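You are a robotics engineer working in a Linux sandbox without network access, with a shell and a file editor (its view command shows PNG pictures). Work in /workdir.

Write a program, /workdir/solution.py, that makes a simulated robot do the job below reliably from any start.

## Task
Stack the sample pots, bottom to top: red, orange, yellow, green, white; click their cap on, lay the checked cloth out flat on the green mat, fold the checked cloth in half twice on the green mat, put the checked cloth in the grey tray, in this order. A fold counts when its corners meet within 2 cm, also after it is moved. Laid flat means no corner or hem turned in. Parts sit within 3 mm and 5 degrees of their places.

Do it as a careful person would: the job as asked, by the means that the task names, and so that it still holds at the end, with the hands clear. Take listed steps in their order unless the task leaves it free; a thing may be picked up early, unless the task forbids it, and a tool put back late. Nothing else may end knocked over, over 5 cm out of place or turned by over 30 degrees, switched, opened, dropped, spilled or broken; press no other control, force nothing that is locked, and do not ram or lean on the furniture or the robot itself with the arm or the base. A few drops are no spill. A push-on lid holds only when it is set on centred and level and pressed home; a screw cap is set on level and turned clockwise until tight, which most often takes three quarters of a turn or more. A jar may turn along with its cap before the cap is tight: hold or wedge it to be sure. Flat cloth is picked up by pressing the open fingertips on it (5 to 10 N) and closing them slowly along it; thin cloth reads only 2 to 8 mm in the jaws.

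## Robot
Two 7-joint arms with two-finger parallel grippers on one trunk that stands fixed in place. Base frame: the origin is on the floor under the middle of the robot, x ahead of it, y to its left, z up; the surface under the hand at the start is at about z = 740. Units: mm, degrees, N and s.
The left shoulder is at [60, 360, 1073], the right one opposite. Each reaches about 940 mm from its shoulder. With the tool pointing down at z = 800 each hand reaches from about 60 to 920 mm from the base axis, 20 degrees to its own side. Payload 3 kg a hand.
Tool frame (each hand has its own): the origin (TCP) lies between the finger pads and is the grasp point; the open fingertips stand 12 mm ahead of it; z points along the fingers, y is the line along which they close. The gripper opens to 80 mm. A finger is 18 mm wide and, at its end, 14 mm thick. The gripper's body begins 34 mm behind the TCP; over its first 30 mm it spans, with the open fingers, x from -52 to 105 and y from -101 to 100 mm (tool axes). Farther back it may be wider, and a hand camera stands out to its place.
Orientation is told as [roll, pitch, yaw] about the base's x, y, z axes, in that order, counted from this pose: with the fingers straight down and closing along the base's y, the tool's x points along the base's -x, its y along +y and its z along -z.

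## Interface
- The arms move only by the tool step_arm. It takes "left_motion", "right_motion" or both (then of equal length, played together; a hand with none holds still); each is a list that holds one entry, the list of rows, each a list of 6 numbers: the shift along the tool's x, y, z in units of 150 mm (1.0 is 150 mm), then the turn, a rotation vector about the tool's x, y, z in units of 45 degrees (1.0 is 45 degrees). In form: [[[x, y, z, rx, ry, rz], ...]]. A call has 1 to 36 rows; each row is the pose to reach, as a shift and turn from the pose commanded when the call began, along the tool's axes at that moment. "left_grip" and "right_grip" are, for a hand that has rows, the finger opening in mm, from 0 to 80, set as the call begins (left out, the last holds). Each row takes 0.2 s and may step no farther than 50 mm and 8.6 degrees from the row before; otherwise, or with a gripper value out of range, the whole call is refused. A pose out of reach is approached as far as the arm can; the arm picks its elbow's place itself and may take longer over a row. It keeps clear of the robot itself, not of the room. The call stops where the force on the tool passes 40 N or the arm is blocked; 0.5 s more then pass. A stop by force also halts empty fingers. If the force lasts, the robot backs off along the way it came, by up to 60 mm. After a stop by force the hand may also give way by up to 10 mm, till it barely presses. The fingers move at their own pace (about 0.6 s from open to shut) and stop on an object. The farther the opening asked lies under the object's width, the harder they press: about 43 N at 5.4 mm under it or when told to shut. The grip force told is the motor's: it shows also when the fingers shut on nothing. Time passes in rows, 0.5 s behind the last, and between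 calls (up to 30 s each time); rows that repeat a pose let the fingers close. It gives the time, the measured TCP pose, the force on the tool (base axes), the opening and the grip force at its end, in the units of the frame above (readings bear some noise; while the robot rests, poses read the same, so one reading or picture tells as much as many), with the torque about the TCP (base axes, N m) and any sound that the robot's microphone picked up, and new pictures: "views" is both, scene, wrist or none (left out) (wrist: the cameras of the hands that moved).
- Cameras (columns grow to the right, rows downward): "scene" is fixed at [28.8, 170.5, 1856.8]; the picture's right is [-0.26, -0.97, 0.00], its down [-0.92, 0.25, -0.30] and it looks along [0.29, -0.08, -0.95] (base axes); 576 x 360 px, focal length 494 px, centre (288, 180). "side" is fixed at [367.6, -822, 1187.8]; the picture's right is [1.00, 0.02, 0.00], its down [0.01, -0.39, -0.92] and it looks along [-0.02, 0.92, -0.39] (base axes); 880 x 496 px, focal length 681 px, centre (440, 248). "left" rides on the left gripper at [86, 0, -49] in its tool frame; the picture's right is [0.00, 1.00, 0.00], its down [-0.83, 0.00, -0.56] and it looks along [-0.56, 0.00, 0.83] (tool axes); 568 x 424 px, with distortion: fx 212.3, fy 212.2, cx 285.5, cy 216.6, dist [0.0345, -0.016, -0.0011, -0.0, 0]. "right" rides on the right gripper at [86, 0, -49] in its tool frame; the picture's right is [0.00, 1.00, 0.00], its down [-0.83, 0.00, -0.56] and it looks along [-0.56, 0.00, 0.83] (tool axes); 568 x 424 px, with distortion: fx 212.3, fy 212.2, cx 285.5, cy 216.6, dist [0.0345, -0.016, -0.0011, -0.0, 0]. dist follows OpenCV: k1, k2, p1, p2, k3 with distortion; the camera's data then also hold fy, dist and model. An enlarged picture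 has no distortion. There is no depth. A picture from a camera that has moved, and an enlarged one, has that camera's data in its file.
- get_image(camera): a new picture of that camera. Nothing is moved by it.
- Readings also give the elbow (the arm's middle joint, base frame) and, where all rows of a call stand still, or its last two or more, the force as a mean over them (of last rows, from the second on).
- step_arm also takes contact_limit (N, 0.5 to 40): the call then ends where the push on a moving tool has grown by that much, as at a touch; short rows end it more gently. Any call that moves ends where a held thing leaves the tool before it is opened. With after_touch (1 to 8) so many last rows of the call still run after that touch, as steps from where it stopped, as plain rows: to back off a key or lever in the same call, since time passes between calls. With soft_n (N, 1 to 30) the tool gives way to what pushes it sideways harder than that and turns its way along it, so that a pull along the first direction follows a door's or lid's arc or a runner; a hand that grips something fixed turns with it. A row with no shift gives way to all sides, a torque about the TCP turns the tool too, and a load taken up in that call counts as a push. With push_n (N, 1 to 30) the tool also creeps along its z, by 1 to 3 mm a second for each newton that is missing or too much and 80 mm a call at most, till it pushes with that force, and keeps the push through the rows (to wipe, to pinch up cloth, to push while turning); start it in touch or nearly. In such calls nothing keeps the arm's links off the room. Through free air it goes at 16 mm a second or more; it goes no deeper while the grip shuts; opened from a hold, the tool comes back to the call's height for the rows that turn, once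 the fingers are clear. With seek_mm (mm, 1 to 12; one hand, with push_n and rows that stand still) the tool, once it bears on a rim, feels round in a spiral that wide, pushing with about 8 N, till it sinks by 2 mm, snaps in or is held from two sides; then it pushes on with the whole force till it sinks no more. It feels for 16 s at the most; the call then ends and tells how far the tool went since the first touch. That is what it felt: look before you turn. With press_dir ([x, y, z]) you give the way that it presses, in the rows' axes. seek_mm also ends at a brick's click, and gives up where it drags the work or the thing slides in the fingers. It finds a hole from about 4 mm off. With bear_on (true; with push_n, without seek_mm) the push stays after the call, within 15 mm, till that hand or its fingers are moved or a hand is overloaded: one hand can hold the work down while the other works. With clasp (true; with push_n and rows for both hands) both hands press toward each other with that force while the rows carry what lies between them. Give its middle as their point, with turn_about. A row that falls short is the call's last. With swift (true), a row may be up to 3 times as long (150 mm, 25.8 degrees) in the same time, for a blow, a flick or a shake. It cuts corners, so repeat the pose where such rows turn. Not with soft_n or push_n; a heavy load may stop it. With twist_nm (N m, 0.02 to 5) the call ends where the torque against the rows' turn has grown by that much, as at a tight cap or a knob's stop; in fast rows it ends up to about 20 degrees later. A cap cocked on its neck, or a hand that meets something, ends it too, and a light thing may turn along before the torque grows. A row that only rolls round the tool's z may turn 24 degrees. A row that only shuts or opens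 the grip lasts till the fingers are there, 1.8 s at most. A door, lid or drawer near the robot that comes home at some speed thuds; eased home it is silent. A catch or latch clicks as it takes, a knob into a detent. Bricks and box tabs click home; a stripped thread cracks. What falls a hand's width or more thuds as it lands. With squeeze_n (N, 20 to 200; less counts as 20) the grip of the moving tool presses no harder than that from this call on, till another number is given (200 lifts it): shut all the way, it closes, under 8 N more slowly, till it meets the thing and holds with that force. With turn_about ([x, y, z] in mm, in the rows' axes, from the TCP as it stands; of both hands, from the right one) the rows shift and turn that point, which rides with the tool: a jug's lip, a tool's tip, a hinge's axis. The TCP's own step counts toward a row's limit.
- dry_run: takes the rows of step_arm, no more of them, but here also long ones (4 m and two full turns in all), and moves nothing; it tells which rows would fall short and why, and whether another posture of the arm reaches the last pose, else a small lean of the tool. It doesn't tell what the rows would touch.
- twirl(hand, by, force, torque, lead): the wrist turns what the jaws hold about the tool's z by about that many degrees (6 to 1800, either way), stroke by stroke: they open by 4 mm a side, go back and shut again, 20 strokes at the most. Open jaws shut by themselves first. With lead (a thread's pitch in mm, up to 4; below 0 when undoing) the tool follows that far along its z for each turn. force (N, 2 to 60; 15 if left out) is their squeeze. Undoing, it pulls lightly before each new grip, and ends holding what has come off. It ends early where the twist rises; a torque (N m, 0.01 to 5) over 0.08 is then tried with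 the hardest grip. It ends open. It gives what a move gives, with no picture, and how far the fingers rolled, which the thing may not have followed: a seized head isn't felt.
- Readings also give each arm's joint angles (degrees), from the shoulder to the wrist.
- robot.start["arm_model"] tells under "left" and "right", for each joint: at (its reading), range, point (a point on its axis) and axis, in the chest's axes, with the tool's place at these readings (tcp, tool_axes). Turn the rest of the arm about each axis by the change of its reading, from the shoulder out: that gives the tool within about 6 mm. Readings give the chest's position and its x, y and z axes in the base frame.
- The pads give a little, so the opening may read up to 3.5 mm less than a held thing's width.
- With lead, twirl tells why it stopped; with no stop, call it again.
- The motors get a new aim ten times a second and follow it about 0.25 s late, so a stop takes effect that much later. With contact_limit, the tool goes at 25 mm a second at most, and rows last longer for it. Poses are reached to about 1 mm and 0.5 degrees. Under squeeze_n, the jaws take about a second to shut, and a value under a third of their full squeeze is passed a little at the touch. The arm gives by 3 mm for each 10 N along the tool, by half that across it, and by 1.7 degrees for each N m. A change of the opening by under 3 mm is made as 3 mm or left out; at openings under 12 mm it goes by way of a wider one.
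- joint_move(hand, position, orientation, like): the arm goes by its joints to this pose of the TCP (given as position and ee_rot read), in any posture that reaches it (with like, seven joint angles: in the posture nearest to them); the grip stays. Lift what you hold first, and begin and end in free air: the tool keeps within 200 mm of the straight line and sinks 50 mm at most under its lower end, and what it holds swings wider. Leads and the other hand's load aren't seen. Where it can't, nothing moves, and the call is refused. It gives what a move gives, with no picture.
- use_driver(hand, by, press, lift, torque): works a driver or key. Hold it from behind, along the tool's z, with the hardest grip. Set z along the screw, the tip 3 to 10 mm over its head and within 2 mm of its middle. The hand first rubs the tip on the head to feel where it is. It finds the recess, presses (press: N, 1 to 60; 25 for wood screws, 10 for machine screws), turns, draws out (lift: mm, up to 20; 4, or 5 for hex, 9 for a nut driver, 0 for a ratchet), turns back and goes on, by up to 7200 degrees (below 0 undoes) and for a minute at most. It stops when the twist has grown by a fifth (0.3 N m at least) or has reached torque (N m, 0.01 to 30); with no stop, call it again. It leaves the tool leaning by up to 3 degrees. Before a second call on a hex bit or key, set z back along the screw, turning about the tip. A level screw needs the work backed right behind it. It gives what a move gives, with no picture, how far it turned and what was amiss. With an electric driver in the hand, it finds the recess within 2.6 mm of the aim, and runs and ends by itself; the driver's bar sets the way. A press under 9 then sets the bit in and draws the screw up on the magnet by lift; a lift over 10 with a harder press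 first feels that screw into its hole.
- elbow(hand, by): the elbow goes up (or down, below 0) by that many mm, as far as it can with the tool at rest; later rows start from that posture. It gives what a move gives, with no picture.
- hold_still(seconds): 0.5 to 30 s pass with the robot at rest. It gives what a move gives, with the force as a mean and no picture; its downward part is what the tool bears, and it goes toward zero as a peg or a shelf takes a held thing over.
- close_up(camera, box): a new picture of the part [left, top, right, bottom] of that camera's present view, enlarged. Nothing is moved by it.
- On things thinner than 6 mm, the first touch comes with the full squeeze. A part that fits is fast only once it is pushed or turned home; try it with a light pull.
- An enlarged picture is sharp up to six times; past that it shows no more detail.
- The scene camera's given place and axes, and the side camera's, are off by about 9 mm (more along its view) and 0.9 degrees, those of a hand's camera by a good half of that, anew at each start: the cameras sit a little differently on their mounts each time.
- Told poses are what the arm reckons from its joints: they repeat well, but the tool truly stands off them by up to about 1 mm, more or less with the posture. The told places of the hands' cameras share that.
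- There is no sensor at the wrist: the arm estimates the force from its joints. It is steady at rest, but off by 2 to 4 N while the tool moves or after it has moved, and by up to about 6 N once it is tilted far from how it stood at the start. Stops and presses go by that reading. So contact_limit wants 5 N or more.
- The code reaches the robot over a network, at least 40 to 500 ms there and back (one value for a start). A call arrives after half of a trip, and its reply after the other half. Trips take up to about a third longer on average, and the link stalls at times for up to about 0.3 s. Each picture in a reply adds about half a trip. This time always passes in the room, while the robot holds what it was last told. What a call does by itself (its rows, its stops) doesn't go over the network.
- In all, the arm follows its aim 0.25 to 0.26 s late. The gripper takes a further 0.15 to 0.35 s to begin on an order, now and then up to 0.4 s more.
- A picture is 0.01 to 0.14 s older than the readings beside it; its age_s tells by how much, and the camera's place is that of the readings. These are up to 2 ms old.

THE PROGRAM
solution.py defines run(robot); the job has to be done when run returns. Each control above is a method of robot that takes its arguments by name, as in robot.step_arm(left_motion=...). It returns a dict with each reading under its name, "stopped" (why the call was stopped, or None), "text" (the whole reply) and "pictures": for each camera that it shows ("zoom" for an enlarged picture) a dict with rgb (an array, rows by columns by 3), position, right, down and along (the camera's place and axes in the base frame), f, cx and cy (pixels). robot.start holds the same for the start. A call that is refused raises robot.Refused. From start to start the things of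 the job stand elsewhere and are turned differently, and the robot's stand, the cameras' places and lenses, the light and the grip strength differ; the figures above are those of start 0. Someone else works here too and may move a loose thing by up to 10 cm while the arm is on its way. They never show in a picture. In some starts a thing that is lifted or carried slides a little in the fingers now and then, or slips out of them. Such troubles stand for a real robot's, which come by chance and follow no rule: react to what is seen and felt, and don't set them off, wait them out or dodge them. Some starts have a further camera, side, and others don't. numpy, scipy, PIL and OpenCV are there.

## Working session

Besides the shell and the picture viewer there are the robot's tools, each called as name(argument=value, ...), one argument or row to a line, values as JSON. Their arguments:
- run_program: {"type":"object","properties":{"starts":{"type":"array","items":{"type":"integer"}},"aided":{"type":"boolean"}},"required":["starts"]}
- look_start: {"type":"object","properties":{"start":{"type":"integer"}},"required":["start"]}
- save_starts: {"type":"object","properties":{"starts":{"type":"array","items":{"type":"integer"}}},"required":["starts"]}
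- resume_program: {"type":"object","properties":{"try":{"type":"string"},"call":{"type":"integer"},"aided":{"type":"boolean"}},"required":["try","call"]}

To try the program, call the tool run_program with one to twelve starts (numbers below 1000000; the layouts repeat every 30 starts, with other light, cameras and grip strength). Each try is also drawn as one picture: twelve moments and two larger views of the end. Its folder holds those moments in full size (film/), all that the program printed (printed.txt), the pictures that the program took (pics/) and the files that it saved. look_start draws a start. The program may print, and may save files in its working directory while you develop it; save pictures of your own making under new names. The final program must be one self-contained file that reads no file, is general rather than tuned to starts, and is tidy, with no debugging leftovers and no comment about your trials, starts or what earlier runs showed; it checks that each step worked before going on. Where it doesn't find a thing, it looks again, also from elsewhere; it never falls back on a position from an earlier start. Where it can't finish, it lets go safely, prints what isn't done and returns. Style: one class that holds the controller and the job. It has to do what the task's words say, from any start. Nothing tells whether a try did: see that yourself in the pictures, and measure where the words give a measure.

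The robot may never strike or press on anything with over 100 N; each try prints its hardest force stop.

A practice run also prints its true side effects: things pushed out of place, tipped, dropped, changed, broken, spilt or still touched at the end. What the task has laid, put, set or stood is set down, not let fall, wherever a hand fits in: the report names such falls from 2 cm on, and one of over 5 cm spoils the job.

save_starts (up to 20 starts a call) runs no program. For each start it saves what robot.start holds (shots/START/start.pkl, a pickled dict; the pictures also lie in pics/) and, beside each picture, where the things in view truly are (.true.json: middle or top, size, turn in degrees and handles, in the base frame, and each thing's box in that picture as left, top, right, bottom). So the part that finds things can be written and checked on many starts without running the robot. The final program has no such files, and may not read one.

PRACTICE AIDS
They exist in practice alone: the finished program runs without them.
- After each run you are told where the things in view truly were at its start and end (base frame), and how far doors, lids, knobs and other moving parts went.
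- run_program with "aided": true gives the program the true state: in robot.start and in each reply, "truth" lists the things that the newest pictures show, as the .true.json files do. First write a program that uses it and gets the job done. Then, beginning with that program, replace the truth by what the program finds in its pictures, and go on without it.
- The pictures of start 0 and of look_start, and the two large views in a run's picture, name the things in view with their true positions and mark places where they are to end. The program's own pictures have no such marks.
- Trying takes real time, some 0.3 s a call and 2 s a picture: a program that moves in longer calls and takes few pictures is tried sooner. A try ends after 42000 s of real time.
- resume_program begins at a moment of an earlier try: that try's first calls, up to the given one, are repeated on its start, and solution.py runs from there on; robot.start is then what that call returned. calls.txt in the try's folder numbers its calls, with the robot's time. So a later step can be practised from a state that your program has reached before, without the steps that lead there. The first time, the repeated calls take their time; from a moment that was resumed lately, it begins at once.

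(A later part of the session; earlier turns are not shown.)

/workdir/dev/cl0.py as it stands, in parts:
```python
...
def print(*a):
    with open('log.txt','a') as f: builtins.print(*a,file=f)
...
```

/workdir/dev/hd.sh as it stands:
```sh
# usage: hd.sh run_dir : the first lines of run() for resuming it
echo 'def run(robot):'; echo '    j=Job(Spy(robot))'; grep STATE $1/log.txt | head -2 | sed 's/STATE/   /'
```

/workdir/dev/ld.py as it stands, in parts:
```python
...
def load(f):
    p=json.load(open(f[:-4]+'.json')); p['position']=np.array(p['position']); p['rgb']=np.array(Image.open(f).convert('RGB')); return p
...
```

```bash
cd /workdir && cat src/d_cloth.py src/g_spread.py
```

```text
# The cloth, as the points of the table that it covers, one to the square mm

def cloth_coloured(rgb):
    red, blue = tints(rgb)
    return (red > -0.06) & (blue > -0.6)


def find_cloth(picture, mat):
    """The largest patch of cloth colour that has red checks all over, or None."""
    grid = level_grid(mat + 2 * Z, (330, 400))
    rgb, seen = colours_at(picture, grid)
    coloured = cloth_coloured(rgb) & seen
    checked = cv2.dilate((coloured & (tints(rgb)[0] > 0.6)).astype(np.uint8), disc(30))
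    patches = ndimage.label(cv2.morphologyEx(checked * coloured, cv2.MORPH_OPEN, disc(2)))[0]
    sizes = np.bincount(patches.ravel(), minlength=2)[1:]
    return grid[ndimage.binary_fill_holes(patches == 1 + sizes.argmax())] if sizes.max() > 8000 else None


def dyed_part(picture, cloth):
    """The cloth without its white checks, which can't be told from a grey ground."""
    grid = level_grid(np.round(cloth.mean(0)), (260, 260))
    red = tints(colours_at(picture, grid)[0], 1.5)[0]
    within = cKDTree(cloth).query(grid, distance_upper_bound=1)[0] < 1
    dyed = within & (red > np.percentile(red[within], [25, 65]).mean())
    return grid[cv2.morphologyEx(dyed.astype(np.uint8), cv2.MORPH_OPEN, disc(4)) > 0]


def tip_of(cloth, direction):
    """The tip of the cloth that points farthest in this direction, and the way from it into the cloth."""
    tip = cloth[np.argmax(cloth @ direction)]
    return tip, unit(cloth[np.linalg.norm(cloth - tip, axis=1) < 40].mean(0) - tip)


def clean_corners(picture, cloth):
    """The cloth's tips as (point, inward, score); a corner that lies open, with checks square to its hems, scores 1."""
    steps = np.arange(3, 59, 2.0)
    along, across = np.meshgrid(steps, steps)
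    waves = [wave(2 * np.pi * way.ravel() / CHECK_PERIOD) for way in (along, across) for wave in (np.sin, np.cos)]
    checks = np.linalg.qr(np.transpose(waves - np.mean(waves, axis=1, keepdims=True)))[0]
    found = []
    for direction in range(0, 360, 15):
        tip, inward = tip_of(cloth, heading(direction))
        quarters = np.sum(np.linalg.norm(cloth - tip, axis=1) < 50) / (np.pi / 4 * 50 ** 2)
        for angle in bearing(inward) + np.arange(-8, 9, 4):
            square = tip + along[..., None] * heading(angle - 45) + across[..., None] * heading(angle + 45)
            red = tints(colours_at(picture, square)[0])[0].ravel()
            fit = np.sum((red @ checks) ** 2) / (red.var() * len(red) + 1e-6)
            found.append((tip, heading(angle), fit - 0.5 * abs(quarters - 1.08)))
    found.sort(key=lambda corner: -corner[2])
    return [corner for index, corner in enumerate(found)
            if all(np.linalg.norm(corner[0] - other[0]) > 30 for other in found[:index])]


def hem_line(cloth, outward):
    """The straight line along the cloth's outermost stretches on this side, as a normal and its product with them."""
    along = np.cross(Z, outward)
    slots = np.round(cloth @ along / 10).astype(int)
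    labels = np.unique(slots)
    labels = labels[len(labels) // 10:len(labels) - len(labels) // 10]
    places, reaches = 10.0 * labels, ndimage.maximum(cloth @ outward, slots - slots.min(), labels - slots.min())
    weights = np.ones(len(places))
    for _ in range(6):
        slope, offset = np.polyfit(places, reaches, 1, w=weights)
        weights = 1 / (1 + np.maximum(slope * places + offset - reaches, 0))
    return (outward - slope * along)[:2], offset


def corners_of(cloth):
    """Where the sides of cloth that lies about square to the table meet, by the signs of x and y from its middle."""
    angle = nearest_turn(cv2.minAreaRect(cloth[:, :2].astype(np.float32))[2], 0, 90)
    ends = {x: hem_line(cloth, x * heading(angle)) for x in (1, -1)}
    sides = {y: hem_line(cloth, y * heading(angle + 90)) for y in (1, -1)}
    return {(x, y): at(np.linalg.lstsq(*zip(ends[x], sides[y]), rcond=None)[0], TABLE) for x in ends for y in sides}


def lie_of(cloth):
    """The middle of the cloth's outline, and its turn."""
    corners = corners_of(cloth)
    return np.mean([*corners.values()], axis=0), bearing(sum(y * corner for (_, y), corner in corners.items())) - 90


def sides_of(cloth):
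    """The lengths of the far and the left side, and those of the near and the right side."""
    corners = corners_of(cloth)
    return np.array([[apart(corners[s, 1], corners[s, -1]), apart(corners[1, s], corners[-1, s])] for s in (1, -1)])


def measures(cloth, least, most, filled=0.955):
    """Whether the cloth fills an outline that lies across the table and has sides within these limits."""
    sides = sides_of(cloth)
    return ((least < sides) & (sides < most)).all() and len(cloth) > filled * sides.mean(0).prod()


def dents_of(cloth):
    """Where a corner or hem falls short of the cloth's straight outline, as (depth, point, outward), deepest first."""
    corners = corners_of(cloth)
    rim = [(corner, unit(x * X + y * Y)) for (x, y), corner in corners.items()]
    for sign in (1, -1):
        rim += [(point, sign * X) for point in np.linspace(corners[sign, -1], corners[sign, 1], 28)[2:-2]]
        rim += [(point, sign * Y) for point in np.linspace(corners[-1, sign], corners[1, sign], 24)[2:-2]]
    depths = cKDTree(cloth[:, :2]).query([point[:2] for point, _ in rim])[0]
    dents = []
    for index in np.argsort(-depths):
        if all(apart(rim[index][0], point) > 45 for _, point, _ in dents):
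            dents.append((depths[index], *rim[index]))
    return dents


def lies_flat(cloth, slack):
    return measures(cloth, *FOLDED[0]) and len(cloth) > 0.975 * LONG * SHORT and dents_of(cloth)[0][0] < slack


def corner_frame(cloth, x, y):
    """The corner with these signs, and the ways from it along its two sides."""
    corners = corners_of(cloth)
    return corners[x, y], np.array([unit(corners[-x, y] - corners[x, y]), unit(corners[x, -y] - corners[x, y])])


def check_phases(picture, corner, sides, start=25, periods=2):
    """Where the red stripes lie along the two sides that run from a corner, as the angles of complex numbers."""
    steps = start + np.arange(periods * CHECK_PERIOD)
    red = tints(colours_at(picture, corner + steps[:, None, None] * sides[0] + steps[:, None] * sides[1])[0])[0]
    return np.array([red.mean(1), red.mean(0)]) @ np.exp(2j * np.pi * steps / CHECK_PERIOD)


def check_shift(phases, reference, about=0):
    """How far the checks are shifted along both sides, taking the shift that is nearest to what is expected."""
    return nearest_turn(np.angle(phases / reference) * CHECK_PERIOD / (2 * np.pi), about, CHECK_PERIOD)


def shortfall(picture, corner, sides, reference):
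    """How far the top layer's corner lies from this one, told by the phases that its checks had on the flat cloth."""
    rough = check_shift(check_phases(picture, corner, sides), reference, 12)
    return np.linalg.norm(rough + check_shift(check_phases(picture, corner + rough @ sides, sides, 8, 1), reference))


def lies_across(cloth):
    """Whether the cloth reaches as far across the table, and as far along it, as if its long hems ran across."""
    depth, width = np.ptp(cloth @ turn(lie_of(cloth)[1] * Z), axis=0)[:2]
    return SHORT - 40 < depth < SHORT + 28 < width < LONG + 40


def far_tips(cloth):
    """The (point, inward) far corners of cloth that lies about square to the table, for both hands."""
    ways = {hand: heading(lie_of(cloth)[1] + 45 * SIDE[hand]) for hand in HANDS}
    return {hand: (cloth[cloth @ way > (cloth @ way).max() - 5].mean(0), -way) for hand, way in ways.items()}


def far_long_hem(corners):
    """The (point, inward) corners of a long hem that lies open on the cloth's far side, for both hands, or None."""
    for left, right in permutations([corner for corner in corners if corner[2] > 0.45], 2):
        hem = left[0] - right[0]
        square = bearing(hem) + 90
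        skews = nearest_turn(np.array([bearing(left[1]) - 45, bearing(right[1]) + 45]) - square, 0, 360)
        if SHORT + 20 < np.linalg.norm(hem) < LONG + 15 and abs(square - 180) < 25 and np.abs(skews).max() < 32:
            return {"left": left[:2], "right": right[:2]}
    return None


    # Handling the cloth

    def see_cloth(self, hand, middle):
        """The cloth round this middle, or None; the close view that it is found in is kept."""
        self.view = self.picture(hand)
        cloth = find_cloth(self.view, middle)
        if cloth is None:
            return None
        pixels = project(self.view, cloth[::20])[0]
        box = np.clip([pixels.min(0) - 12, pixels.max(0) + 12], 0, self.view["rgb"].shape[1::-1])
        self.view = self.picture(hand, [int(edge) for edge in box.ravel()])
        return find_cloth(self.view, middle)

    def overview(self):
        """The cloth on the mat, or None."""
        for station in ([62, 0, 390], [120, -150, 390]):
            self.travel({"left": [self.raised("left", 880), (self.mat + station, tool(0, 24))]})
            self.untwist("left")
            cloth = self.see_cloth("left", self.mat)
            if cloth is not None:
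                self.corners = clean_corners(self.view, cloth)
                return cloth
        return None

    def edge_shift(self, hand, edge, inward):
        """The way from where the cloth's edge is expected to where it is seen, along the line that runs inward."""
        line = at(edge, TABLE + 3) + np.arange(30, -40, -0.5)[:, None] * inward
        rgb = colours_at(self.picture(hand), line[:, None] + np.arange(-6, 7)[:, None] * np.cross(inward, Z))[0]
        bare = cloth_coloured(rgb).mean(1) < 0.5
        if bare[0] or not bare.any():
            raise Setback("the cloth's edge is not where it was")
        return at(line[bare.argmax()] - edge, 0)

    def holds_cloth(self, hand):
        return 0.6 < self.opening(hand) < 25 and self.state[hand + "_gripper_force"] > 2

    def hover(self, poses, **options):
        """Brings hands over these poses, clear of the cloth."""
        self.travel({hand: [self.raised(hand, 850), (at(point, 850), axes)] for hand, (point, axes) in poses.items()},
                    **options)
        for hand, (point, axes) in poses.items():
            if apart(self.place(hand), point) > 6 or np.linalg.norm(turn_between(self.pose(hand)[1], axes)) > 6:
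                raise Setback(f"the {hand} hand does not reach the cloth")

    def press(self, poses, depth):
        """Lowers the fingertips on to what lies under these poses, and then that much deeper."""
        self.travel({hand: (point + 14 * Z, axes) for hand, (point, axes) in poses.items()}, step=25)
        pressed = {}
        for hand, (point, axes) in poses.items():
            self.move({hand: (point - 7 * Z, axes)}, step=1.5, contact_limit=5, pressing=True)
            pressed[hand] = at(point, self.place(hand)[2] - depth * max(1, apart(point, SHOULDER[hand]) / 570)), axes
        self.move(pressed, step=1.5, pressing=True)
        return pressed

    def gather(self, poses, width, creep=0.0, lift_at=0.0):
        """Presses the open fingertips on the cloth and closes them slowly, easing off if they catch on the mat.

        The poses are (point, axes, inward); for each mm that the jaws close, the hands creep that far inward.
        If the fingertips lift off at some opening before they shut, they leave no kink in the cloth.
        """
        pressed, relief = self.press({hand: pose[:2] for hand, pose in poses.items()}, 3), 0
        steps = [(opening, 0) for opening in np.linspace(width, lift_at or 13, int(width / 5) - 1)[1:]]
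        for opening, height in steps + ([(lift_at, 6.5), (0, 6.5)] if lift_at else [(0, 0)]):
            ways = {hand: (point + (width - max(opening, 6)) * creep * poses[hand][2] + (relief + height) * Z, axes)
                    for hand, (point, axes) in pressed.items()}
            if "limit" in (self.move(ways, grip=opening, pressing=True) or ""):
                relief += 3
        for _ in range(3):
            if any(self.state[hand + "_gripper_force"] < 14 for hand in ways):
                self.set_grip(ways, 0, squeeze_n=20, pressing=True)

    def straddle(self, edges, hold, bite, roll):
        """Hovers over (point, inward) edges; returns the poses with one finger on the mat and one a bite inside."""
        poses = {}
        for hand, (edge, inward) in edges.items():
            axes, skew = jaws_along(hand, edge, inward, hold)
            across = turn(skew * Z) @ inward
            axes = pointed(axes, across, roll)
            inner = at(edge, TABLE) + bite * unit(inward + across)
            if outside(inner - across * (bite + GAP + 14), *self.tray) < 10:
                raise Setback("there is no room for a finger beside the tray")
            poses[hand] = tcp_over(inner - across * (bite + GAP) / 2, axes), axes, across
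        self.hover({hand: pose[:2] for hand, pose in poses.items()}, grip=bite + GAP, squeeze_n=200)
        return {hand: (point + self.edge_shift(hand, *edges[hand]), *rest) for hand, (point, *rest) in poses.items()}

    def pinch(self, edges, hold, bite=BITE, roll=1.5, creep=0.5):
        """Pinches up the cloth at (point, inward) edges."""
        for bite in bite + np.array([0, 4, 8]):
            self.gather(self.straddle(edges, hold, bite, roll), bite + GAP, creep)
            edges = {hand: edge for hand, edge in edges.items() if not self.holds_cloth(hand)}
            if not edges:
                return
        raise Setback("the cloth could not be pinched up")

    def carry(self, ways, **options):
        """A move of hands that hold the cloth."""
        self.travel(ways, grip=0, **options)
        if not all(self.holds_cloth(hand) for hand in ways):
            raise Setback("the cloth slipped out of a hand")

    def let_go(self, *hands):
        self.set_grip(hands, 40)
        self.move({hand: self.raised(hand, 880) for hand in hands}, grip=40)

    def unroll(self, goals, flap):
        """Sets the held flaps of this length down and strokes them out to their (point, outward) goals."""
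        axes = {hand: jaws_along(hand, *goal, LAYING)[0] for hand, goal in goals.items()}

        def through(*stations):
            return {hand: [(tcp_over(point + (along - flap) * outward + height * Z, axes[hand]), axes[hand])
                           for along, height in stations] for hand, (point, outward) in goals.items()}

        self.carry(through((0, 5)), step=12)
        self.set_grip(goals, 15)
        self.move(through((10, 5), (16, 9), (flap + 7, 9), (flap + 7, PAT)), step=5, grip=15, rest=2)
        self.move(through((flap + 7, 17)))
        self.let_go(*goals)

    def put_down(self):
        """Trails whatever a hand still holds down on to the mat, and lets go."""
        holding = [hand for hand in HANDS if self.holds_cloth(hand) and self.place(hand)[2] > TABLE + 25]
        if holding:
            for hand in HANDS:
                if hand not in holding:
                    self.let_go(hand)
                    self.move({hand: self.berth(hand)})
            axes = {hand: tool() for hand in HANDS}
            ways = self.abreast(260 if len(holding) > 1 else 180, axes, [(420, 300, 0), (520, 45, 0)])
            for _ in range(3):
                if not self.move({hand: [self.raised(hand, 950), *ways[hand]] for hand in holding}, step=30):
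                    break
            self.misses += map(self.place, holding)
        self.let_go(*HANDS)

    def smooth(self, point, outward, height):
        """Strokes a corner or hem outward with the shut fingertips, and pats down the crease that a pinch has left."""
        out = point - SHOULDER["left"]
        axes = tool(nearest_turn(bearing(outward), bearing(out), 90), np.interp(apart(out, 0 * X), [320, 420], [20, 0]))
        start, end = (tcp_over(point - reach * outward, axes) for reach in (60, 16))
        self.hover({"left": (start, axes)}, grip=0)
        self.travel({"left": (start + 16 * Z, axes)}, step=25)
        self.travel({"left": [(spot, axes) for spot in (start + height * Z, end + height * Z, end + PAT * Z)]}, step=6, rest=2)
        self.travel({"left": self.raised("left", 850)})

    def slide(self, start, axes, end, end_axes):
        """Bears lightly on the cloth with the left hand's fingertips, and takes it along over the mat."""
        poses = {"left": (tcp_over(start, axes), axes)}
        self.hover(poses, grip=76)
        height = self.press(poses, 0.7)["left"][0][2]
        self.travel({"left": (at(tcp_over(end, end_axes), height), end_axes)}, step=10, pressing=True)

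    def drag(self, cloth, goal):
        """Slides the cloth until it lies square, with its middle at the goal."""
        middle, angle = lie_of(cloth)
        spin, ahead = turn(-angle * Z), 0.2 * sides_of(cloth).min() * unit(goal - middle)
        self.slide(middle + ahead, spin.T @ tool(0, 8), goal + spin @ ahead, tool(0, 8))

    # Spreading the cloth

    @property
    def lane(self):
        """The y of the line along the mat that suits the reach of both arms and leaves room beside the tray."""
        return np.clip(270, max(self.mat[1] - 62, self.tray[0][1] + TRAY[1] / 2 + LONG / 2 + 52), self.mat[1] + 50)

    def best_corner(self, hand, holder=None):
        """The best of the corners last seen, if possible the one at a long hem's length from the hand that holds on."""
        def rated(corner):
            point, inward, score = corner
            axes, skew = jaws_along(hand, point, inward, CASTING)
            wrist, reach = point - WRIST * axes[:, 2], apart(point, SHOULDER[hand])
            excesses = [0, 310 - reach, (420 - reach) / 7, apart(wrist, SHOULDER[hand]) - 770, abs(skew) / 3,
                        outside(point, self.mat + 30 * X, 0, MAT + [100, -20])]
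            if holder:
                excesses.append(240 - apart(point, self.place(holder)))
            if holder == "left":
                arm = self.place("left") - SHOULDER["left"]
                excesses.append(170 + (wrist - SHOULDER["left"]) @ unit(np.cross(Z, arm)))
            return point, inward, score - max(excesses) / 60 - 0.3 * sum(apart(point, miss) < 40 for miss in self.misses)

        def worth(corner):
            point, inward, score = corner
            if not holder:
                return score + point @ heading(110) / 1000
            off_hem = abs(nearest_turn(bearing(self.place(holder) - point) - bearing(inward), 0, 360)) - 45
            return min(score, 0.55 + score / 10) - abs(apart(point, self.place(holder)) - LONG + 30) / 800 - abs(off_hem) / 150

        return max(map(rated, self.corners), key=worth)

    def pinch_corner(self, hand, corner):
        self.misses.append(corner[0])
        self.pinch({hand: corner[:2]}, CASTING, creep=0)
        self.misses = []

    def cast(self, yaw, length):
        """Lifts the cloth, which hangs down this far from the left hand, and casts it out over the mat."""
        tip, way = self.mat + [-105, -235, 0], heading(53)
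        start, *swing = [(tip + length * (along * way + height * Z) + 50 * Z, tool(yaw)) for along, height in CAST]
        self.park("right")
        self.carry({"left": [self.raised("left", 900), (at(start[0], 1295), start[1]), start]}, rest=4)
        self.carry({"left": swing}, step=SWIFT, rest=1)

    def take_second_corner(self):
        """Casts the cloth from the corner in the left hand until another lies open for the right hand."""
        length = np.hypot(LONG, SHORT)
        for yaw, enough in ((20, 0.62), (80, 0.55), (-30, 0.45), (50, 0.0)):
            self.cast(yaw, length)
            self.travel({"right": (self.mat + [20, -230, 290], tool(0, 15))})
            cloth = self.see_cloth("right", self.mat)
            if cloth is None:
                length = SHORT
                continue
            self.corners = clean_corners(self.view, cloth)
            corner = self.best_corner("right", "left")
            if corner[2] > enough:
                return self.pinch_corner("right", corner)
            length = min(apart(cloth, self.place("left")).max() + 40, np.hypot(LONG, SHORT))
            if length < SHORT - 20:
                break
        raise Setback("no second corner came to lie open")

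    def abreast(self, span, axes, stations):
        """Ways for both hands, this far apart across the mat, through (x, height, lean of the fingers) stations."""
        return {hand: [(np.array([x, self.lane + SIDE[hand] * span / 2, TABLE + height]), pointed(axes[hand], X, lean))
                       for x, height, lean in stations] for hand in HANDS}

    def stretch(self, widest, axes):
        """Lifts the cloth that both hands hold and draws it taut; returns how far apart they then are."""
        span = np.clip(apart(*map(self.place, HANDS)), 290, min(widest, 460)) - 20
        self.carry(self.abreast(span, axes, [(540, 210, 0), (420, 440, 0)]), step=35)
        self.move(self.abreast(widest, axes, [(420, 440, 0)]), step=3, contact_limit=6)
        return apart(*map(self.place, HANDS))

    def fling(self, span, axes, hang, hem):
        """Flings the cloth away from the robot, and draws it back over the mat to near the x of the hem."""
        top = hang + 45
        start, *swing, end = [(hem + along, height, lean) for along, height, lean in (
            (100, top, 0), (190, top, 7), (280, top, 14), (370, top, 20), (280, top - 50, 15), (120, 50, 0), (45, 32, 0))]
        self.carry(self.abreast(span, axes, [start]), rest=3)
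        self.carry(self.abreast(span, axes, swing), step=SWIFT, rest=1)
        self.carry(self.abreast(span, axes, [end]), step=20)

    def change_corners(self):
        """Gives the free left hand a corner, so that if possible a long hem is between the hands."""
        corner = self.best_corner("left", "right")
        if self.span > WIDEST - 10 and apart(corner[0], self.place("right")) < SHORT - 15:
            dropped = min(self.corners, key=lambda other: apart(other[0], self.misses[0]))
            self.let_go("right")
            self.pinch({"left": dropped[:2], "right": corner[:2]}, CASTING, creep=0)
        else:
            self.pinch_corner("left", corner)

    def fling_by_corners(self):
        """Flings the cloth open from two corners; the right hand keeps its hold."""
        if self.holds_cloth("right") and self.flings < 4:
            self.change_corners()
        else:
            self.let_go("right")
            self.park("right")
            self.pinch_corner("left", self.best_corner("left"))
            self.take_second_corner()
            self.flings = 0
        axes = {"left": tool(90, 15), "right": pointed(tool(), Y, 15)}
        self.span = self.stretch(WIDEST, axes)
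        hang = np.interp(self.span, [SHORT - 10, SHORT + 10, LONG + 10, LONG + 50], [LONG, SHORT, SHORT, 290])
        self.fling(self.span - 25, axes, hang, 290)
        self.misses = [self.place("left")]
        self.let_go("left")
        self.flings += 2 if LONG - 8 < self.span < WIDEST - 3 else 1

    def lay_by_hem(self, corners, hem=305):
        """Takes the far corners, flings the cloth out so that it turns over, and lays them down on the near side."""
        self.pinch(corners, LAYING)
        axes = {"left": tool(48, 15), "right": tool(130)}
        span = self.stretch(LONG - 2 ** 0.5 * BITE, axes)
        self.fling(span - 8, axes, SHORT, hem)
        reach = span / 2 + (BITE - 3) / 2 ** 0.5
        self.unroll({hand: (at((hem, self.lane + side * reach), TABLE), unit(side * Y - X)) for hand, side in SIDE.items()},
                    BITE - 3)
        self.park("right")
        self.smoothings = 0

    def spread(self, cloth):
        """Does the next thing that this cloth needs to come to lie flat."""
        corners, share = far_long_hem(self.corners), len(cloth) / (LONG * SHORT)
        if measures(cloth, *SPREAD) and not self.holds_cloth("right"):
            dents = [dent for dent in dents_of(cloth)[:4] if dent[0] >= 7.5]
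            if self.smoothings < 2 and dents and dents[0][0] < 30:
                self.smoothings += 1
                for _, point, outward in dents:
                    self.smooth(point, outward, 9 - 2 * self.smoothings)
                return
            corners, self.lays = far_tips(cloth), 0
        elif corners is None and share > 0.72 and lies_across(cloth):
            corners = far_tips(cloth)
        if corners is None or share < 0.6 or self.lays == 4:
            self.lays = 0
            return self.fling_by_corners()
        self.lays += 1
        self.let_go("right")
        tip = corners["right"][0]
        if outside(tip, *self.tray) < 36 or apart(tip, SHOULDER["right"]) > 795:
            self.park("right")
            self.drag(cloth, lie_of(cloth)[0] + at((635, self.lane - LONG / 2 + 10), tip[2]) - tip)
        else:
            self.lay_by_hem(corners)

    def shake_out(self, cloth):
        """Lifts badly folded cloth by its top layer alone, near a free corner, so that it falls open."""
        corner, sides = corner_frame(cloth, 1 if self.folds == 1 else -1, 1)
        self.folds = 0
        self.take_crease({"left": (tcp_over(corner + 70 * sides.sum(0), tool()), tool())}, 50)
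        self.cast(20, LONG)
        self.let_go("left")
```

```bash
cd /workdir && ls -t dev | head -70 | tr '\n' ' '; echo; cat dev/v.sh dev/w.sh dev/mk.sh; cat dev/lab_0.py; cat dev/lab_g.py
```

```text
lab_g.py big.py f1.py r_two.py dbg.py f3.py lab_0.py o2.py cs.py f2.py r_cloth.py lab_f.py w.sh v.sh ev.py lab_e.py l.sh sh.py ap.py j2.py g2.py dn.py fd.py p1.py ph.py r_var.py pv.py jw.py bc.py sub.py op.py sp.py cc.py put.py h61.txt h77.txt trial.py h62.txt hd.sh fl.py cz.py r_all.py r_q.py r_p.py r_h.py r_t.py t9.py h8.txt h0.txt tv.py z.py res.py pin.py lg.sh t7.py t8.py rows.py L ev.sh tops.py r_spread.py t6.py ld.py t5.py r_pots.py mk.sh t4.py t3.py cl0.py last.sh 
# usage: v.sh labfile statedir 'python line'
cd /workdir; (cat dev/$1.py; sh dev/hd.sh runs/$2; echo "    $3") | sh dev/mk.sh
cd /workdir; d=$(ls -d runs/* | tail -1); echo $d; grep -E "^cloth|peek|jaws|SETB|reach|block|limit|^short" $d/log.txt | cut -c1-170
# usage: sh dev/mk.sh <<EOF  (run function on stdin)
cd /workdir; cat src/[a-y]_*.py dev/dbg.py - > solution.py; python3 -m py_compile solution.py && rm -rf __pycache__

peek=lambda *a:0
def corners(j): return np.array(j.robot.truth['checked cloth']['own_corners'],float)
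def rep(j,name,ang,box=(150,90,420,350)):
    if box: jaws(j,name,'left',box)
    q=((corners(j)[j.o]-j.place('left'))@turn(ang*Z)).round().astype(int); c=corners(j)
    log('peek',name,'x',q[:,0],'y',q[:,1],'z',q[:,2],'xy',int(apart(c[:,None],c).max()),j.opening('left'),j.opening('right'))
def soft(j,poses,W,stop,lift):
    j.hover(poses,grip=W,squeeze_n=200)
    pressed=j.press(poses,3)
    for o in np.arange(W-5,stop-1,-5): j.move(pressed,grip=o,pressing=True)
    j.move({h:(p+lift*Z,a) for h,(p,a) in poses.items()},step=3)
    j.set_grip(poses,14); j.set_grip(poses,0,squeeze_n=20,rest=3)
GA=0
def f2(j,W=70,stop=25,lift=8,bias=0,lean=30,drag=0):
    j.folds=1; cloth=j.overview(); a=corners(j)
    j.o=sorted(np.argsort(-a[:,0])[:2],key=lambda k:-a[k,2])+sorted(np.argsort(a[:,0])[:2],key=lambda k:a[k,2])
    middle, angle = lie_of(cloth)
    half, poses = sides_of(cloth)[:, 0].mean() / 2, {}
    for hand, inset, pitch in (("left", 7.5, -15), ("right", 5.5, -7)):
        axes = tool(angle - 90 * SIDE[hand], pitch)
        poses[hand] = tcp_over(middle + turn(angle * Z) @ [bias, SIDE[hand] * (half - inset), 0], axes), axes
    soft(j,poses,W,stop,lift); rep(j,'gath',angle,(165,190,405,370))
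    hang=SHORT/2-W/2+lift; goal=at((510,max(j.mat[1]-168,150)),TABLE)
    mid = at(np.mean([point for point, _ in poses.values()], axis=0), TABLE)
    spin, way = turn((GA - angle) * Z), heading(GA)
    def through(*stations):
        return {hand: [(goal + spin @ (point - mid) - before * way + height * Z, pointed(spin @ axes, -way, l))
                       for before, height, l in stations] for hand, (point, axes) in poses.items()}
    j.carry({hand: (point + (hang +30) * Z, axes) for hand, (point, axes) in poses.items()}, step=20,rest=3); rep(j,'hang',angle)
    j.carry(through((300, hang + 20, 45),(300, hang - 55, 45)), step=20, rest=3); rep(j,'edge',GA)
    j.carry(through((150, hang - 55, 40), (0, 20, 27)), step=15); rep(j,'down',GA)
    j.set_grip(poses, 22)
    j.move(through((-25, 45, 27)), step=5, grip=22); rep(j,'free',GA)
    j.let_go(*poses); j.park('right'); j.overview()
def iron(j):
    cloth=j.overview(); cs=corners_of(cloth)
    for (x,y),c in cs.items():
        k=apart(corners(j),c).argmin()
        if corners(j)[k,2]<745: continue
        hand='left' if x>0 or y<0 else 'left'
        out=unit(x*X+y*Y); pitch=np.interp(apart(c,SHOULDER[hand]),[300,360],[15,0])
        axes=tool(nearest_turn(bearing(out),bearing(c-SHOULDER[hand]),90),pitch)
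        for inset,depth in ((14,1),(14,7),(28,7)):
            p=tcp_over(c-inset*out,axes)
            j.hover({hand:(p,axes)},grip=0)
            if depth==1: jaws(j,'before',hand,(225,130,345,230))
            j.press({hand:(p+2*Z,axes)},depth); j.robot.hold_still(seconds=2)
            F=j.state[hand+'_force'][2]
            j.hover({hand:(p,axes)}); jaws(j,'after',hand,(225,130,345,230)); log('peek',x,y,inset,F,(corners(j)[k]-c).round())
def spin_test(j):
    cloth=j.overview(); middle,angle=lie_of(cloth)
    for a,b in ((-70,0),(0,-70)):
        p=tcp_over(middle,tool(a,0)); poses={'left':(p,tool(a))}
        j.hover(poses,grip=78); p=j.press(poses,.7)['left'][0]
        j.travel({'left':[(p,tool(t)) for t in np.linspace(a,b,15)]},pressing=True); j.overview()
def slip(j):
    j.folds=1; cloth=j.overview(); a=corners(j)
    j.o=sorted(np.argsort(-a[:,0])[:2],key=lambda k:-a[k,2])+sorted(np.argsort(a[:,0])[:2],key=lambda k:a[k,2])
    middle, angle = lie_of(cloth)
    half, poses = sides_of(cloth)[:, 0].mean() / 2, {}
    for hand, inset, pitch in (("left", 7.5, -15), ("right", 5.5, -7)):
        axes = tool(angle - 90 * SIDE[hand], pitch)
        poses[hand] = tcp_over(middle + turn(angle * Z) @ [-7, SIDE[hand] * (half - inset), 0], axes), axes
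    j.hover(poses,grip=70,squeeze_n=200)
    j.travel({h:(p+35*Z,a) for h,(p,a) in poses.items()}); rep(j,'before',angle,(20,140,400,330))
    j.gather({h:(*p,0*X) for h,p in poses.items()},70); B=(225,235,345,365); rep(j,'gath',angle,B)
    for dz in (15,45,50,80):
        j.carry({h:j.shifted(h,dz*Z) for h in HANDS},step=15); rep(j,'up',angle,B)
        if dz==45: rep(j,'up',angle)
    rep(j,'all',angle)
def crease_poses(j,bias,li=7.5,ri=5.5,lp=-15,rp=-7):
    j.folds=1; cloth=j.overview(); a=corners(j)
    j.o=sorted(np.argsort(-a[:,0])[:2],key=lambda k:-a[k,2])+sorted(np.argsort(a[:,0])[:2],key=lambda k:a[k,2])
    middle, angle = lie_of(cloth)
    half, poses = sides_of(cloth)[:, 0].mean() / 2, {}
    for hand, inset, pitch in (("left", li, lp), ("right", ri, rp)):
        axes = tool(angle - 90 * SIDE[hand], pitch)
        poses[hand] = tcp_over(middle + turn(angle * Z) @ [bias, SIDE[hand] * (half - inset), 0], axes), axes
    return poses,angle
def trace(j,W=70):
    poses,angle=crease_poses(j,-3); B=(165,200,405,380)
    j.hover(poses,grip=W,squeeze_n=200)
    pressed=j.press(poses,3); rep(j,'press',angle,B); log('peek',j.state['left_force'],j.state['left_moment'],j.state['right_force'])
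    for o in np.arange(W-5,14,-5):
        j.move(pressed,grip=o,pressing=True)
        if o in (55,40,25,15): rep(j,f'o{o}',angle,B)
    for lift in (3,6):
        j.move({h:(p+lift*Z,a) for h,(p,a) in poses.items()},step=3); rep(j,f'l{lift}',angle,B)
    j.set_grip(poses,0,squeeze_n=20,rest=3); rep(j,'shut',angle,B)
    for dz in (40,140):
        j.carry({h:j.shifted(h,dz*Z) for h in HANDS},step=15); rep(j,'up',angle,(0,100,568,400) if dz==40 else (150,90,420,350))
def fric(j,trials):
    base,angle=crease_poses(j,-2,0); out=heading(angle+90)
    for inset,depth,pitch in trials:
        p,a=base['left']; low=p+12*a[:,2]-9*a[:,0]*np.clip(10*a[2,0],-1,1); a=tool(angle-90,pitch)
        poses={'left':(tcp_over(low-inset*out,a),a),'right':base['right']}
        j.travel({h:(p+25*Z,a) for h,(p,a) in poses.items()},grip=70) if j.place('left')[2]<800 else j.hover(poses,grip=70,squeeze_n=200)
        pressed=j.press(poses,depth); jaws(j,'p','left',(165,200,405,380)); c0=corners(j)[j.o]
        for o in (63,56,48,40): j.move(pressed,grip=o,pressing=True)
        jaws(j,f'i{inset}d{depth}','left',(165,200,405,380)); c1=corners(j)[j.o]; F=j.state['left_force'][2]
        for o in (50,60,70): j.move(pressed,grip=o,pressing=True)
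        log('peek',inset,depth,pitch,'F',F,'z',round(j.place('left')[2]-poses['left'][0][2],1),'L',((c0-j.place('left'))@heading(angle)).round(),'drawn',((c1-c0)@heading(angle)).round(),'y',((c0-low)@out).round())
        j.travel({h:(p+25*Z,a) for h,(p,a) in poses.items()})
def almost(j,stop,relax=0,W=60,lean=(-12,-12),li=17):
    poses,angle=crease_poses(j,1,li,11,*lean); B=(205,225,365,375)
    j.hover(poses,grip=W,squeeze_n=200)
    pressed=j.press(poses,3); rep(j,'press',angle,B)
    for o in np.linspace(W,stop,8)[1:]: j.move(pressed,grip=o,pressing=True)
    rep(j,'stop',angle,B)
    j.move({h:(p+7*Z,a) for h,(p,a) in pressed.items()},step=3); rep(j,'lift',angle,B)
    if relax: j.set_grip(poses,relax); rep(j,'relax',angle,B)
    j.set_grip(poses,0,squeeze_n=20,rest=3); rep(j,'shut',angle,B)
    j.carry({h:j.shifted(h,185*Z) for h in HANDS},step=15); rep(j,'up',angle,B); rep(j,'up',angle)
def relax(j,hand):
    j.set_grip([hand],j.opening(hand)+4); j.set_grip([hand],0,squeeze_n=20,rest=3)
def varb(j,up=45,pull=70,G=50,h=6,W=70):
    poses,angle=crease_poses(j,1,16,11,-12,-7); B=(165,200,405,380); out=heading(angle+90)
    def pose(hand,pulled,height): return poses[hand][0]-pulled*out+height*Z,poses[hand][1]
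    j.hover({'right':poses['right']},grip=W,squeeze_n=200)
    j.gather({'right':(*poses['right'],0*X)},W); jaws(j,'r','right',B)
    j.move({'right':pose('right',0,7)}); relax(j,'right'); jaws(j,'r','right',B)
    j.travel({'left':[pose('left',-60,150),pose('left',0,60),pose('left',0,h+4)]},grip=G,squeeze_n=200); rep(j,'astride',angle,B)
    j.travel({'right':[pose('right',0,up),pose('right',pull,up)],'left':[pose('left',0,h+4),pose('left',pull,h)]},step=8); rep(j,'pulled',angle,B); rep(j,'pulled',angle,(0,130,568,400))
    for o in (35,22,12): j.set_grip(['left'],o)
    j.set_grip(['left'],0,squeeze_n=20,rest=3); rep(j,'shut',angle,B)
    j.hang_and_trail({'left':pose('left',pull,0),'right':pose('right',pull,10)},SHORT/2-38,angle,at((490,max(j.by_tray[1],150)),TABLE))
    j.overview(); q=corners(j)[j.o]; log('peek end',(q-q.mean(0)).T.round())

def varc(j,up=30,steps=((14,40),(28,30),(42,22),(56,16)),h=5,W=60):
    poses,angle=crease_poses(j,1,14,11,-12,-7); B=(165,200,405,380); out=heading(angle+90)
    def pose(hand,pulled,height): return poses[hand][0]-(pulled+(hand=='left')*4)*out+height*Z,poses[hand][1]
    j.hover({'right':poses['right']},grip=W,squeeze_n=200)
    j.gather({'right':(*poses['right'],0*X)},W)
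    j.move({'right':pose('right',0,7)}); relax(j,'right')
    j.travel({'left':[pose('left',-60,150),pose('left',0,60),pose('left',0,h+4)]},grip=50,squeeze_n=200)
    j.travel({'right':pose('right',0,up)},step=8); rep(j,'astride',angle,B)
    for pull,G in steps:
        j.travel({'right':pose('right',pull,up),'left':pose('left',pull,h)},step=4,grip=G); rep(j,'pulled',angle,B)
    j.set_grip(['left'],0,squeeze_n=20,rest=3); rep(j,'shut',angle,B)
    j.carry({h:pose(h,pull,195) for h in HANDS},step=15); rep(j,'up',angle)
def rock(j,trials):
    base,angle=crease_poses(j,0,15,11,0,-24); fw=heading(angle); B=(185,215,385,375)
    for roll,bias in trials:
        p,a=base['left']; poses={'left':(p+bias*fw,pointed(a,fw,roll))}
        j.hover(poses,grip=60,squeeze_n=200)
        pressed=j.press(poses,3); M=[]
        for o in (53,46,39,32):
            j.move(pressed,grip=o,pressing=True); M.append(-1000*(np.array(j.state['left_moment'])@heading(angle+90))/j.state['left_force'][2])
        jaws(j,f'r{roll}b{bias}','left',B); log('peek',roll,bias,'CoP',np.round(M),j.state['left_force'],j.place('left')[2])
        for o in (41,50,60): j.move(pressed,grip=o,pressing=True)
```

```bash
cd /workdir && grep -l "pinch(" dev/lab*.py dev/r_*.py; cat dev/r_two.py; cat dev/f3.py | head -50
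```

```text
dev/r_h.py
def run(robot):
    global LIMIT; LIMIT=800
    spy_on('take_crease',vary(LIFT_AT=(15,19,23)))
    Job.stack_pots=Job.locate_tray
    Job(Spy(robot)).run()
import sys,re,numpy as np
np.set_printoptions(linewidth=200)
C=lambda m:np.array(eval(re.search(r'\[\[.*\]\]',m).group(0)),float)
V=lambda s:np.array([float(v) for v in s.split()])
for d in sys.argv[1:]:
    L=open(d+'/log.txt').read().split('\n')
    for i,l in enumerate(L):
        if l.startswith('DO fold_second'):
            a=C(next(m for m in L[i::-1] if m.startswith('cloth')))
            far=sorted(np.argsort(-a[:,0])[:2],key=lambda k:-a[k,2]); near=sorted(np.argsort(a[:,0])[:2],key=lambda k:a[k,2]); o=far+near
            print(d[5:8],d[-3:],end=' '); P=None
            for m in L[i:]:
                g=re.search(r' l\[([^\]]*)\] \[([^\]]*)\]',m)
                if g:
                    p=V(g.group(1))
                    if P is None and m.split()[2].startswith('gather'):
                        P=p; t=np.radians(V(g.group(2))[2]+90); R=np.array([[np.cos(t),-np.sin(t)],[np.sin(t),np.cos(t)]])
                        q=((a[o,:2]-P[:2])@R).round().astype(int); print('L',abs(q[:,0]),'y',q[:,1],end=' ')
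                if m.startswith('jaws'): print(m[5:],end=' ')
                if m.startswith(('peek pinched','peek pressed')): print(abs((C(m)[o,:2]-a[o,:2])@R)[:,0].round().astype(int),end=' ')
                if m.startswith('peek hang'): print('hang',(p[2]-C(m)[o,2]).round().astype(int),end=' ')
                if m.startswith('cloth'):
                    b=C(m)[o]; q=(b-b.mean(0)).round().astype(int); print('end',-q[:,0],q[:,1],'m',int(np.linalg.norm((b[:,None]-b)[...,:2],axis=-1).max()),end=''); break
            print()
```

```bash
cd /workdir && python3 -c "
import pickle,glob
s=pickle.load(open(sorted(glob.glob('shots/*/start.pkl'))[0],'rb'))
for h in ('left','right'):
    m=s['arm_model'][h]; print(h,[j['range'] for j in m['joints']] if 'joints' in m else m)
"; cat dev/dbg.py; cat dev/hd.sh
```

```text
left {'at': [-1.17, -6.62, 3.66, 129.07, 0.5, 57.52, 2.18], 'range': [[-164.0, 164.0], [-99.0, 99.0], [-164.0, 164.0], [6.0, 174.0], [-164.0, 164.0], [-33.0, 179.0], [-209.0, 119.0]], 'point': [[60.0, 360.0, 0.0], [60.0, 360.0, 0.0], [23.6, 359.3, 313.9], [105.5, 355.7, 323.4], [473.4, 340.8, 186.8], [473.4, 340.8, 186.8], [561.4, 337.5, 79.9]], 'axis': [[0.0, 0.0, -1.0], [-0.0204, 0.9998, 0.0], [0.1152, 0.0024, -0.9933], [0.043, 0.999, 0.0074], [-0.8431, 0.0323, 0.5368], [0.0383, 0.9993, 0.0], [-0.0002, 0.0, 1.0]], 'slides': [False, False, False, False, False, False, False], 'tcp': [561.4, 337.5, -20.1], 'tool_axes': [[-1.0, 0.0003, -0.0002], [0.0003, 1.0, 0.0], [0.0002, 0.0, -1.0]]}
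right {'at': [22.71, -1.88, 5.24, 127.75, 0.19, 54.13, 27.76], 'range': [[-164.0, 164.0], [-99.0, 99.0], [-164.0, 164.0], [6.0, 174.0], [-164.0, 164.0], [-33.0, 179.0], [-209.0, 119.0]], 'point': [[60.0, -360.0, 0.0], [60.0, -360.0, 0.0], [50.4, -364.0, 315.8], [123.3, -325.4, 318.5], [441.1, -157.3, 160.4], [441.1, -157.3, 160.4], [518.9, -116.3, 53.3]], 'axis': [[0.0, 0.0, 1.0], [-0.3861, 0.9225, 0.0], [-0.0303, -0.0127, 0.9995], [-0.4686, 0.8834, -0.003], [0.7167, 0.3782, -0.586], [-0.4668, 0.8843, -0.0002], [0.0, -0.0003, -1.0]], 'slides': [False, False, False, False, False, False, False], 'tcp': [518.9, -116.3, -46.7], 'tool_axes': [[-1.0, -0.0012, 0.0], [-0.0012, 1.0, -0.0003], [0.0, -0.0003, -1.0]]}

# ---- development only
import builtins, pickle, time, re, traceback, sys
np.set_printoptions(precision=1,suppress=True,linewidth=200)
def log(*a):
    with open('log.txt','a') as f: builtins.print(*a,file=f)
class Spy:
    def __init__(s,r):
        s.r=r; s.start=r.start; s.Refused=r.Refused; s.truth={}; s.n=0; s.t=0; s.note(r.start)
    def note(s,o):
        for t in o.get('truth') or []: s.truth[t['name']+('_top' if 'top' in t else '')]=t
    def cloth(s):
        t=s.truth.get('checked cloth')
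        if not t: return ''
        c=np.array(t['own_corners']); d=sorted(int(np.linalg.norm(c[i]-c[k])) for i in range(4) for k in range(i))
        return f"{c.astype(int).tolist()} {t['lies_open']} top{t['top_z']:.0f} d{d}"
    def __getattr__(s,name):
        def f(**k):
            o=getattr(s.r,name)(**k); s.n+=1; s.note(o)
            fr=sys._getframe(1); names=[]
            while fr and len(names)<2:
                if fr.f_code.co_name not in('move','travel','set_grip','<dictcomp>','<listcomp>','w'): names.append(fr.f_code.co_name)
                fr=fr.f_back
            if 'left_position' in o and name!='dry_run':
                s.t=o['time_s']
                hs=[h for h in HANDS if h+'_motion' in k or k.get('hand')==h]
                ex=[l for l in o['text'].split('\n') if not l.startswith(('left_','right_','time_s','chest','left joints','right joints'))]
                ex=re.sub(r'the force on the tool changed by as much.*|; the commanded pose is now the measured one|\(the readings are from after the stop\)|approached as far as the arm can|stops so far[^N]*N','',' '.join(ex))
                log(f"#{s.n} {o['time_s']} {'<'.join(names)}",*[f"{h[0]}{np.array(o[h+'_position'])} {np.array(o[h+'_ee_rot'])} F{o[h+'_force'][2]} o{o[h+"_opening"]} g{o[h+"_gripper_force"]:.0f} j3={o[h+'_joint angles'][2]:.0f}" for h in hs],ex)
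            return o
        return f
def keep(job,name,obj):
    pickle.dump((obj,dict(job.robot.truth),job.mat,{h:job.pose(h) for h in HANDS}),open(f'{job.robot.n:03d}_{name}.pkl','wb'))
_picture=Job.picture
def picture(self,hand,box=None):
    p=_picture(self,hand,box); self.first=getattr(self,"first",None) or p; keep(self,sys._getframe(1).f_code.co_name,p); return p
Job.picture=picture
def shot(j,name,p,half,cam='side'):
    pic=j.robot.start['pictures'].get(cam) if 'pictures' in j.robot.start else None
    if pic is None:
        try: pic=list(j.robot.get_image(camera=cam)['pictures'].values())[0]; j.robot.start.setdefault('pictures',{})[cam]=pic
        except Exception: return
    (u,v),_=project(pic,p); r=half*pic['f']/((p-pic['position'])@np.array(pic['along'])); hh,ww=pic['rgb'].shape[:2]
    o=j.robot.close_up(camera=cam,box=[int(max(0,u-r)),int(max(0,v-r)),int(min(ww,u+r)),int(min(hh,v+r))])
    cv2.imwrite(f'{j.robot.n:03d}_{name}.png',list(o['pictures'].values())[0]['rgb'][...,::-1]); log('shot',name,j.robot.cloth())
def jaws(j,name,h,box=(225,190,345,290)):
    o=j.robot.close_up(camera=h,box=list(box)); cv2.imwrite(f'{j.robot.n:03d}_{name}.png',o['pictures']['zoom']['rgb'][...,::-1])
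def peek(j,name):
    if j.robot.truth:
        h=min(HANDS,key=lambda h:j.place(h)[2]); o=j.robot.get_image(camera=h); cv2.imwrite(f'{j.robot.n:03d}_{name}.png',o['pictures'][h]['rgb'][...,::-1]); log('peek',name,j.place(h).astype(int),j.robot.cloth())

def spy_on(name,before=None,after=None):
    f=getattr(Job,name)
    def w(self,*a,**k):
        if before: before(self,*a,**k)
        r=f(self,*a,**k)
        if after: after(self,r,*a,**k)
        return r
    setattr(Job,name,w)
def tell(j,cloth,tag='cloth'):
    if cloth is None: log(tag,0,'none',j.robot.cloth())
    else: log(tag, round(len(cloth)/LONG/SHORT,3), sides_of(cloth).T.ravel().astype(int), round(len(cloth)/sides_of(cloth).mean(0).prod(),3), [int(d[0]) for d in dents_of(cloth)[:3]], j.robot.cloth())
for n in 'take_second_corner shake_out fling_by_corners smooth drag fold_first fold_second put_in_tray take_from_tray fold_cloth'.split():
    spy_on(n,lambda j,*a,n=n,**k:log('DO',n))
spy_on('lay_by_hem',lambda j,hem:log('DO','lay' if far_long_hem(j.corners) else 'tips'))
spy_on('see_cloth',after=lambda j,r,*a:tell(j,r))
spy_on('cloth_in_tray',after=lambda j,r:tell(j,r,'intray'))
spy_on('stretch',after=lambda j,r,*a:log('span',r))
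spy_on('edge_shift',after=lambda j,r,h,e,i:log('edge',h,round(r@i,1)))
spy_on('lower_part',after=lambda j,r,*a:log('short',round(r,1)))
spy_on('sight',after=lambda j,r,n,top,a,**k:log('sight',n,r[0]-top,round(r[1],1)))
spy_on('click_cap',after=lambda j,r,*a:log('click',r))
spy_on('check_tray',after=lambda j,r:log('DONE' if r else 'REDO',j.robot.t))
spy_on('get_bearings',after=lambda j,r:log('STATE',f"j.mat=np.array({j.mat.round(2).tolist()}); j.mount={{h:np.array(v) for h,v in { {h:v.round(3).tolist() for h,v in j.mount.items()} }.items()}}"))
spy_on('locate_tray',after=lambda j,r:log('STATE',f"j.tray=(np.array({j.tray[0].round(1).tolist()}),{j.tray[1]},TRAY)"))
LIMIT=1e9
def overdue(j):
    if j.robot.t>LIMIT: raise GiveUp('practice time is over')
spy_on('tend_cloth',overdue)
Setback.__init__=lambda s,m:(log('SETBACK',m),Exception.__init__(s,m))[1]
GiveUp.__init__=lambda s,m:(log('GIVEUP',m),Exception.__init__(s,m))[1]
spy_on('overview',after=lambda j,r:r is not None and j.folds==2 and j.holds_cloth('right') and log('trail',apart(r,j.place('right')).max().round(1),j.place('right')))
_cs=check_shift
def check_shift(p,r,about=0):
    o=_cs(p,r,about)
    if sys._getframe(1).f_code.co_name=='fold_across': log('held',o,round(about,1))
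    return o
_sf=shortfall
def shortfall(*a):
    o=_sf(*a); log('shortfall',round(o,1)); return o
spy_on('pinch',lambda j,e,h,*a,**k:h is CASTING and len(e)==2 and log('DO','swap'))
spy_on('hang_and_trail',lambda j,*a:(log('jaws',j.opening('left'),j.opening('right')),peek(j,'pinched')))
spy_on('carry',after=lambda j,r,*a,**k:k.get('step')==25 and peek(j,'hang'))
def _pressed(j,r,*a,**k):
    if k.get('grip')==LIFT_AT and j.folds==1 and j.state['left_force'][2]>2.5 and j.robot.truth:
        jaws(j,'j','left',(165,200,405,380)); log('peek pressed',j.robot.cloth())
spy_on('move',after=_pressed)

def vary(**choices):
    def pick(j,*a):
        rng=np.random.default_rng(int(j.robot.t*10))
        for k,v in choices.items(): globals()[k]=v[rng.integers(len(v))]; log('jaws',k,globals()[k])
    return pick
# usage: hd.sh run_dir : the first lines of run() for resuming it
echo 'def run(robot):'; echo '    j=Job(Spy(robot))'; grep STATE $1/log.txt | head -2 | sed 's/STATE/   /'
```

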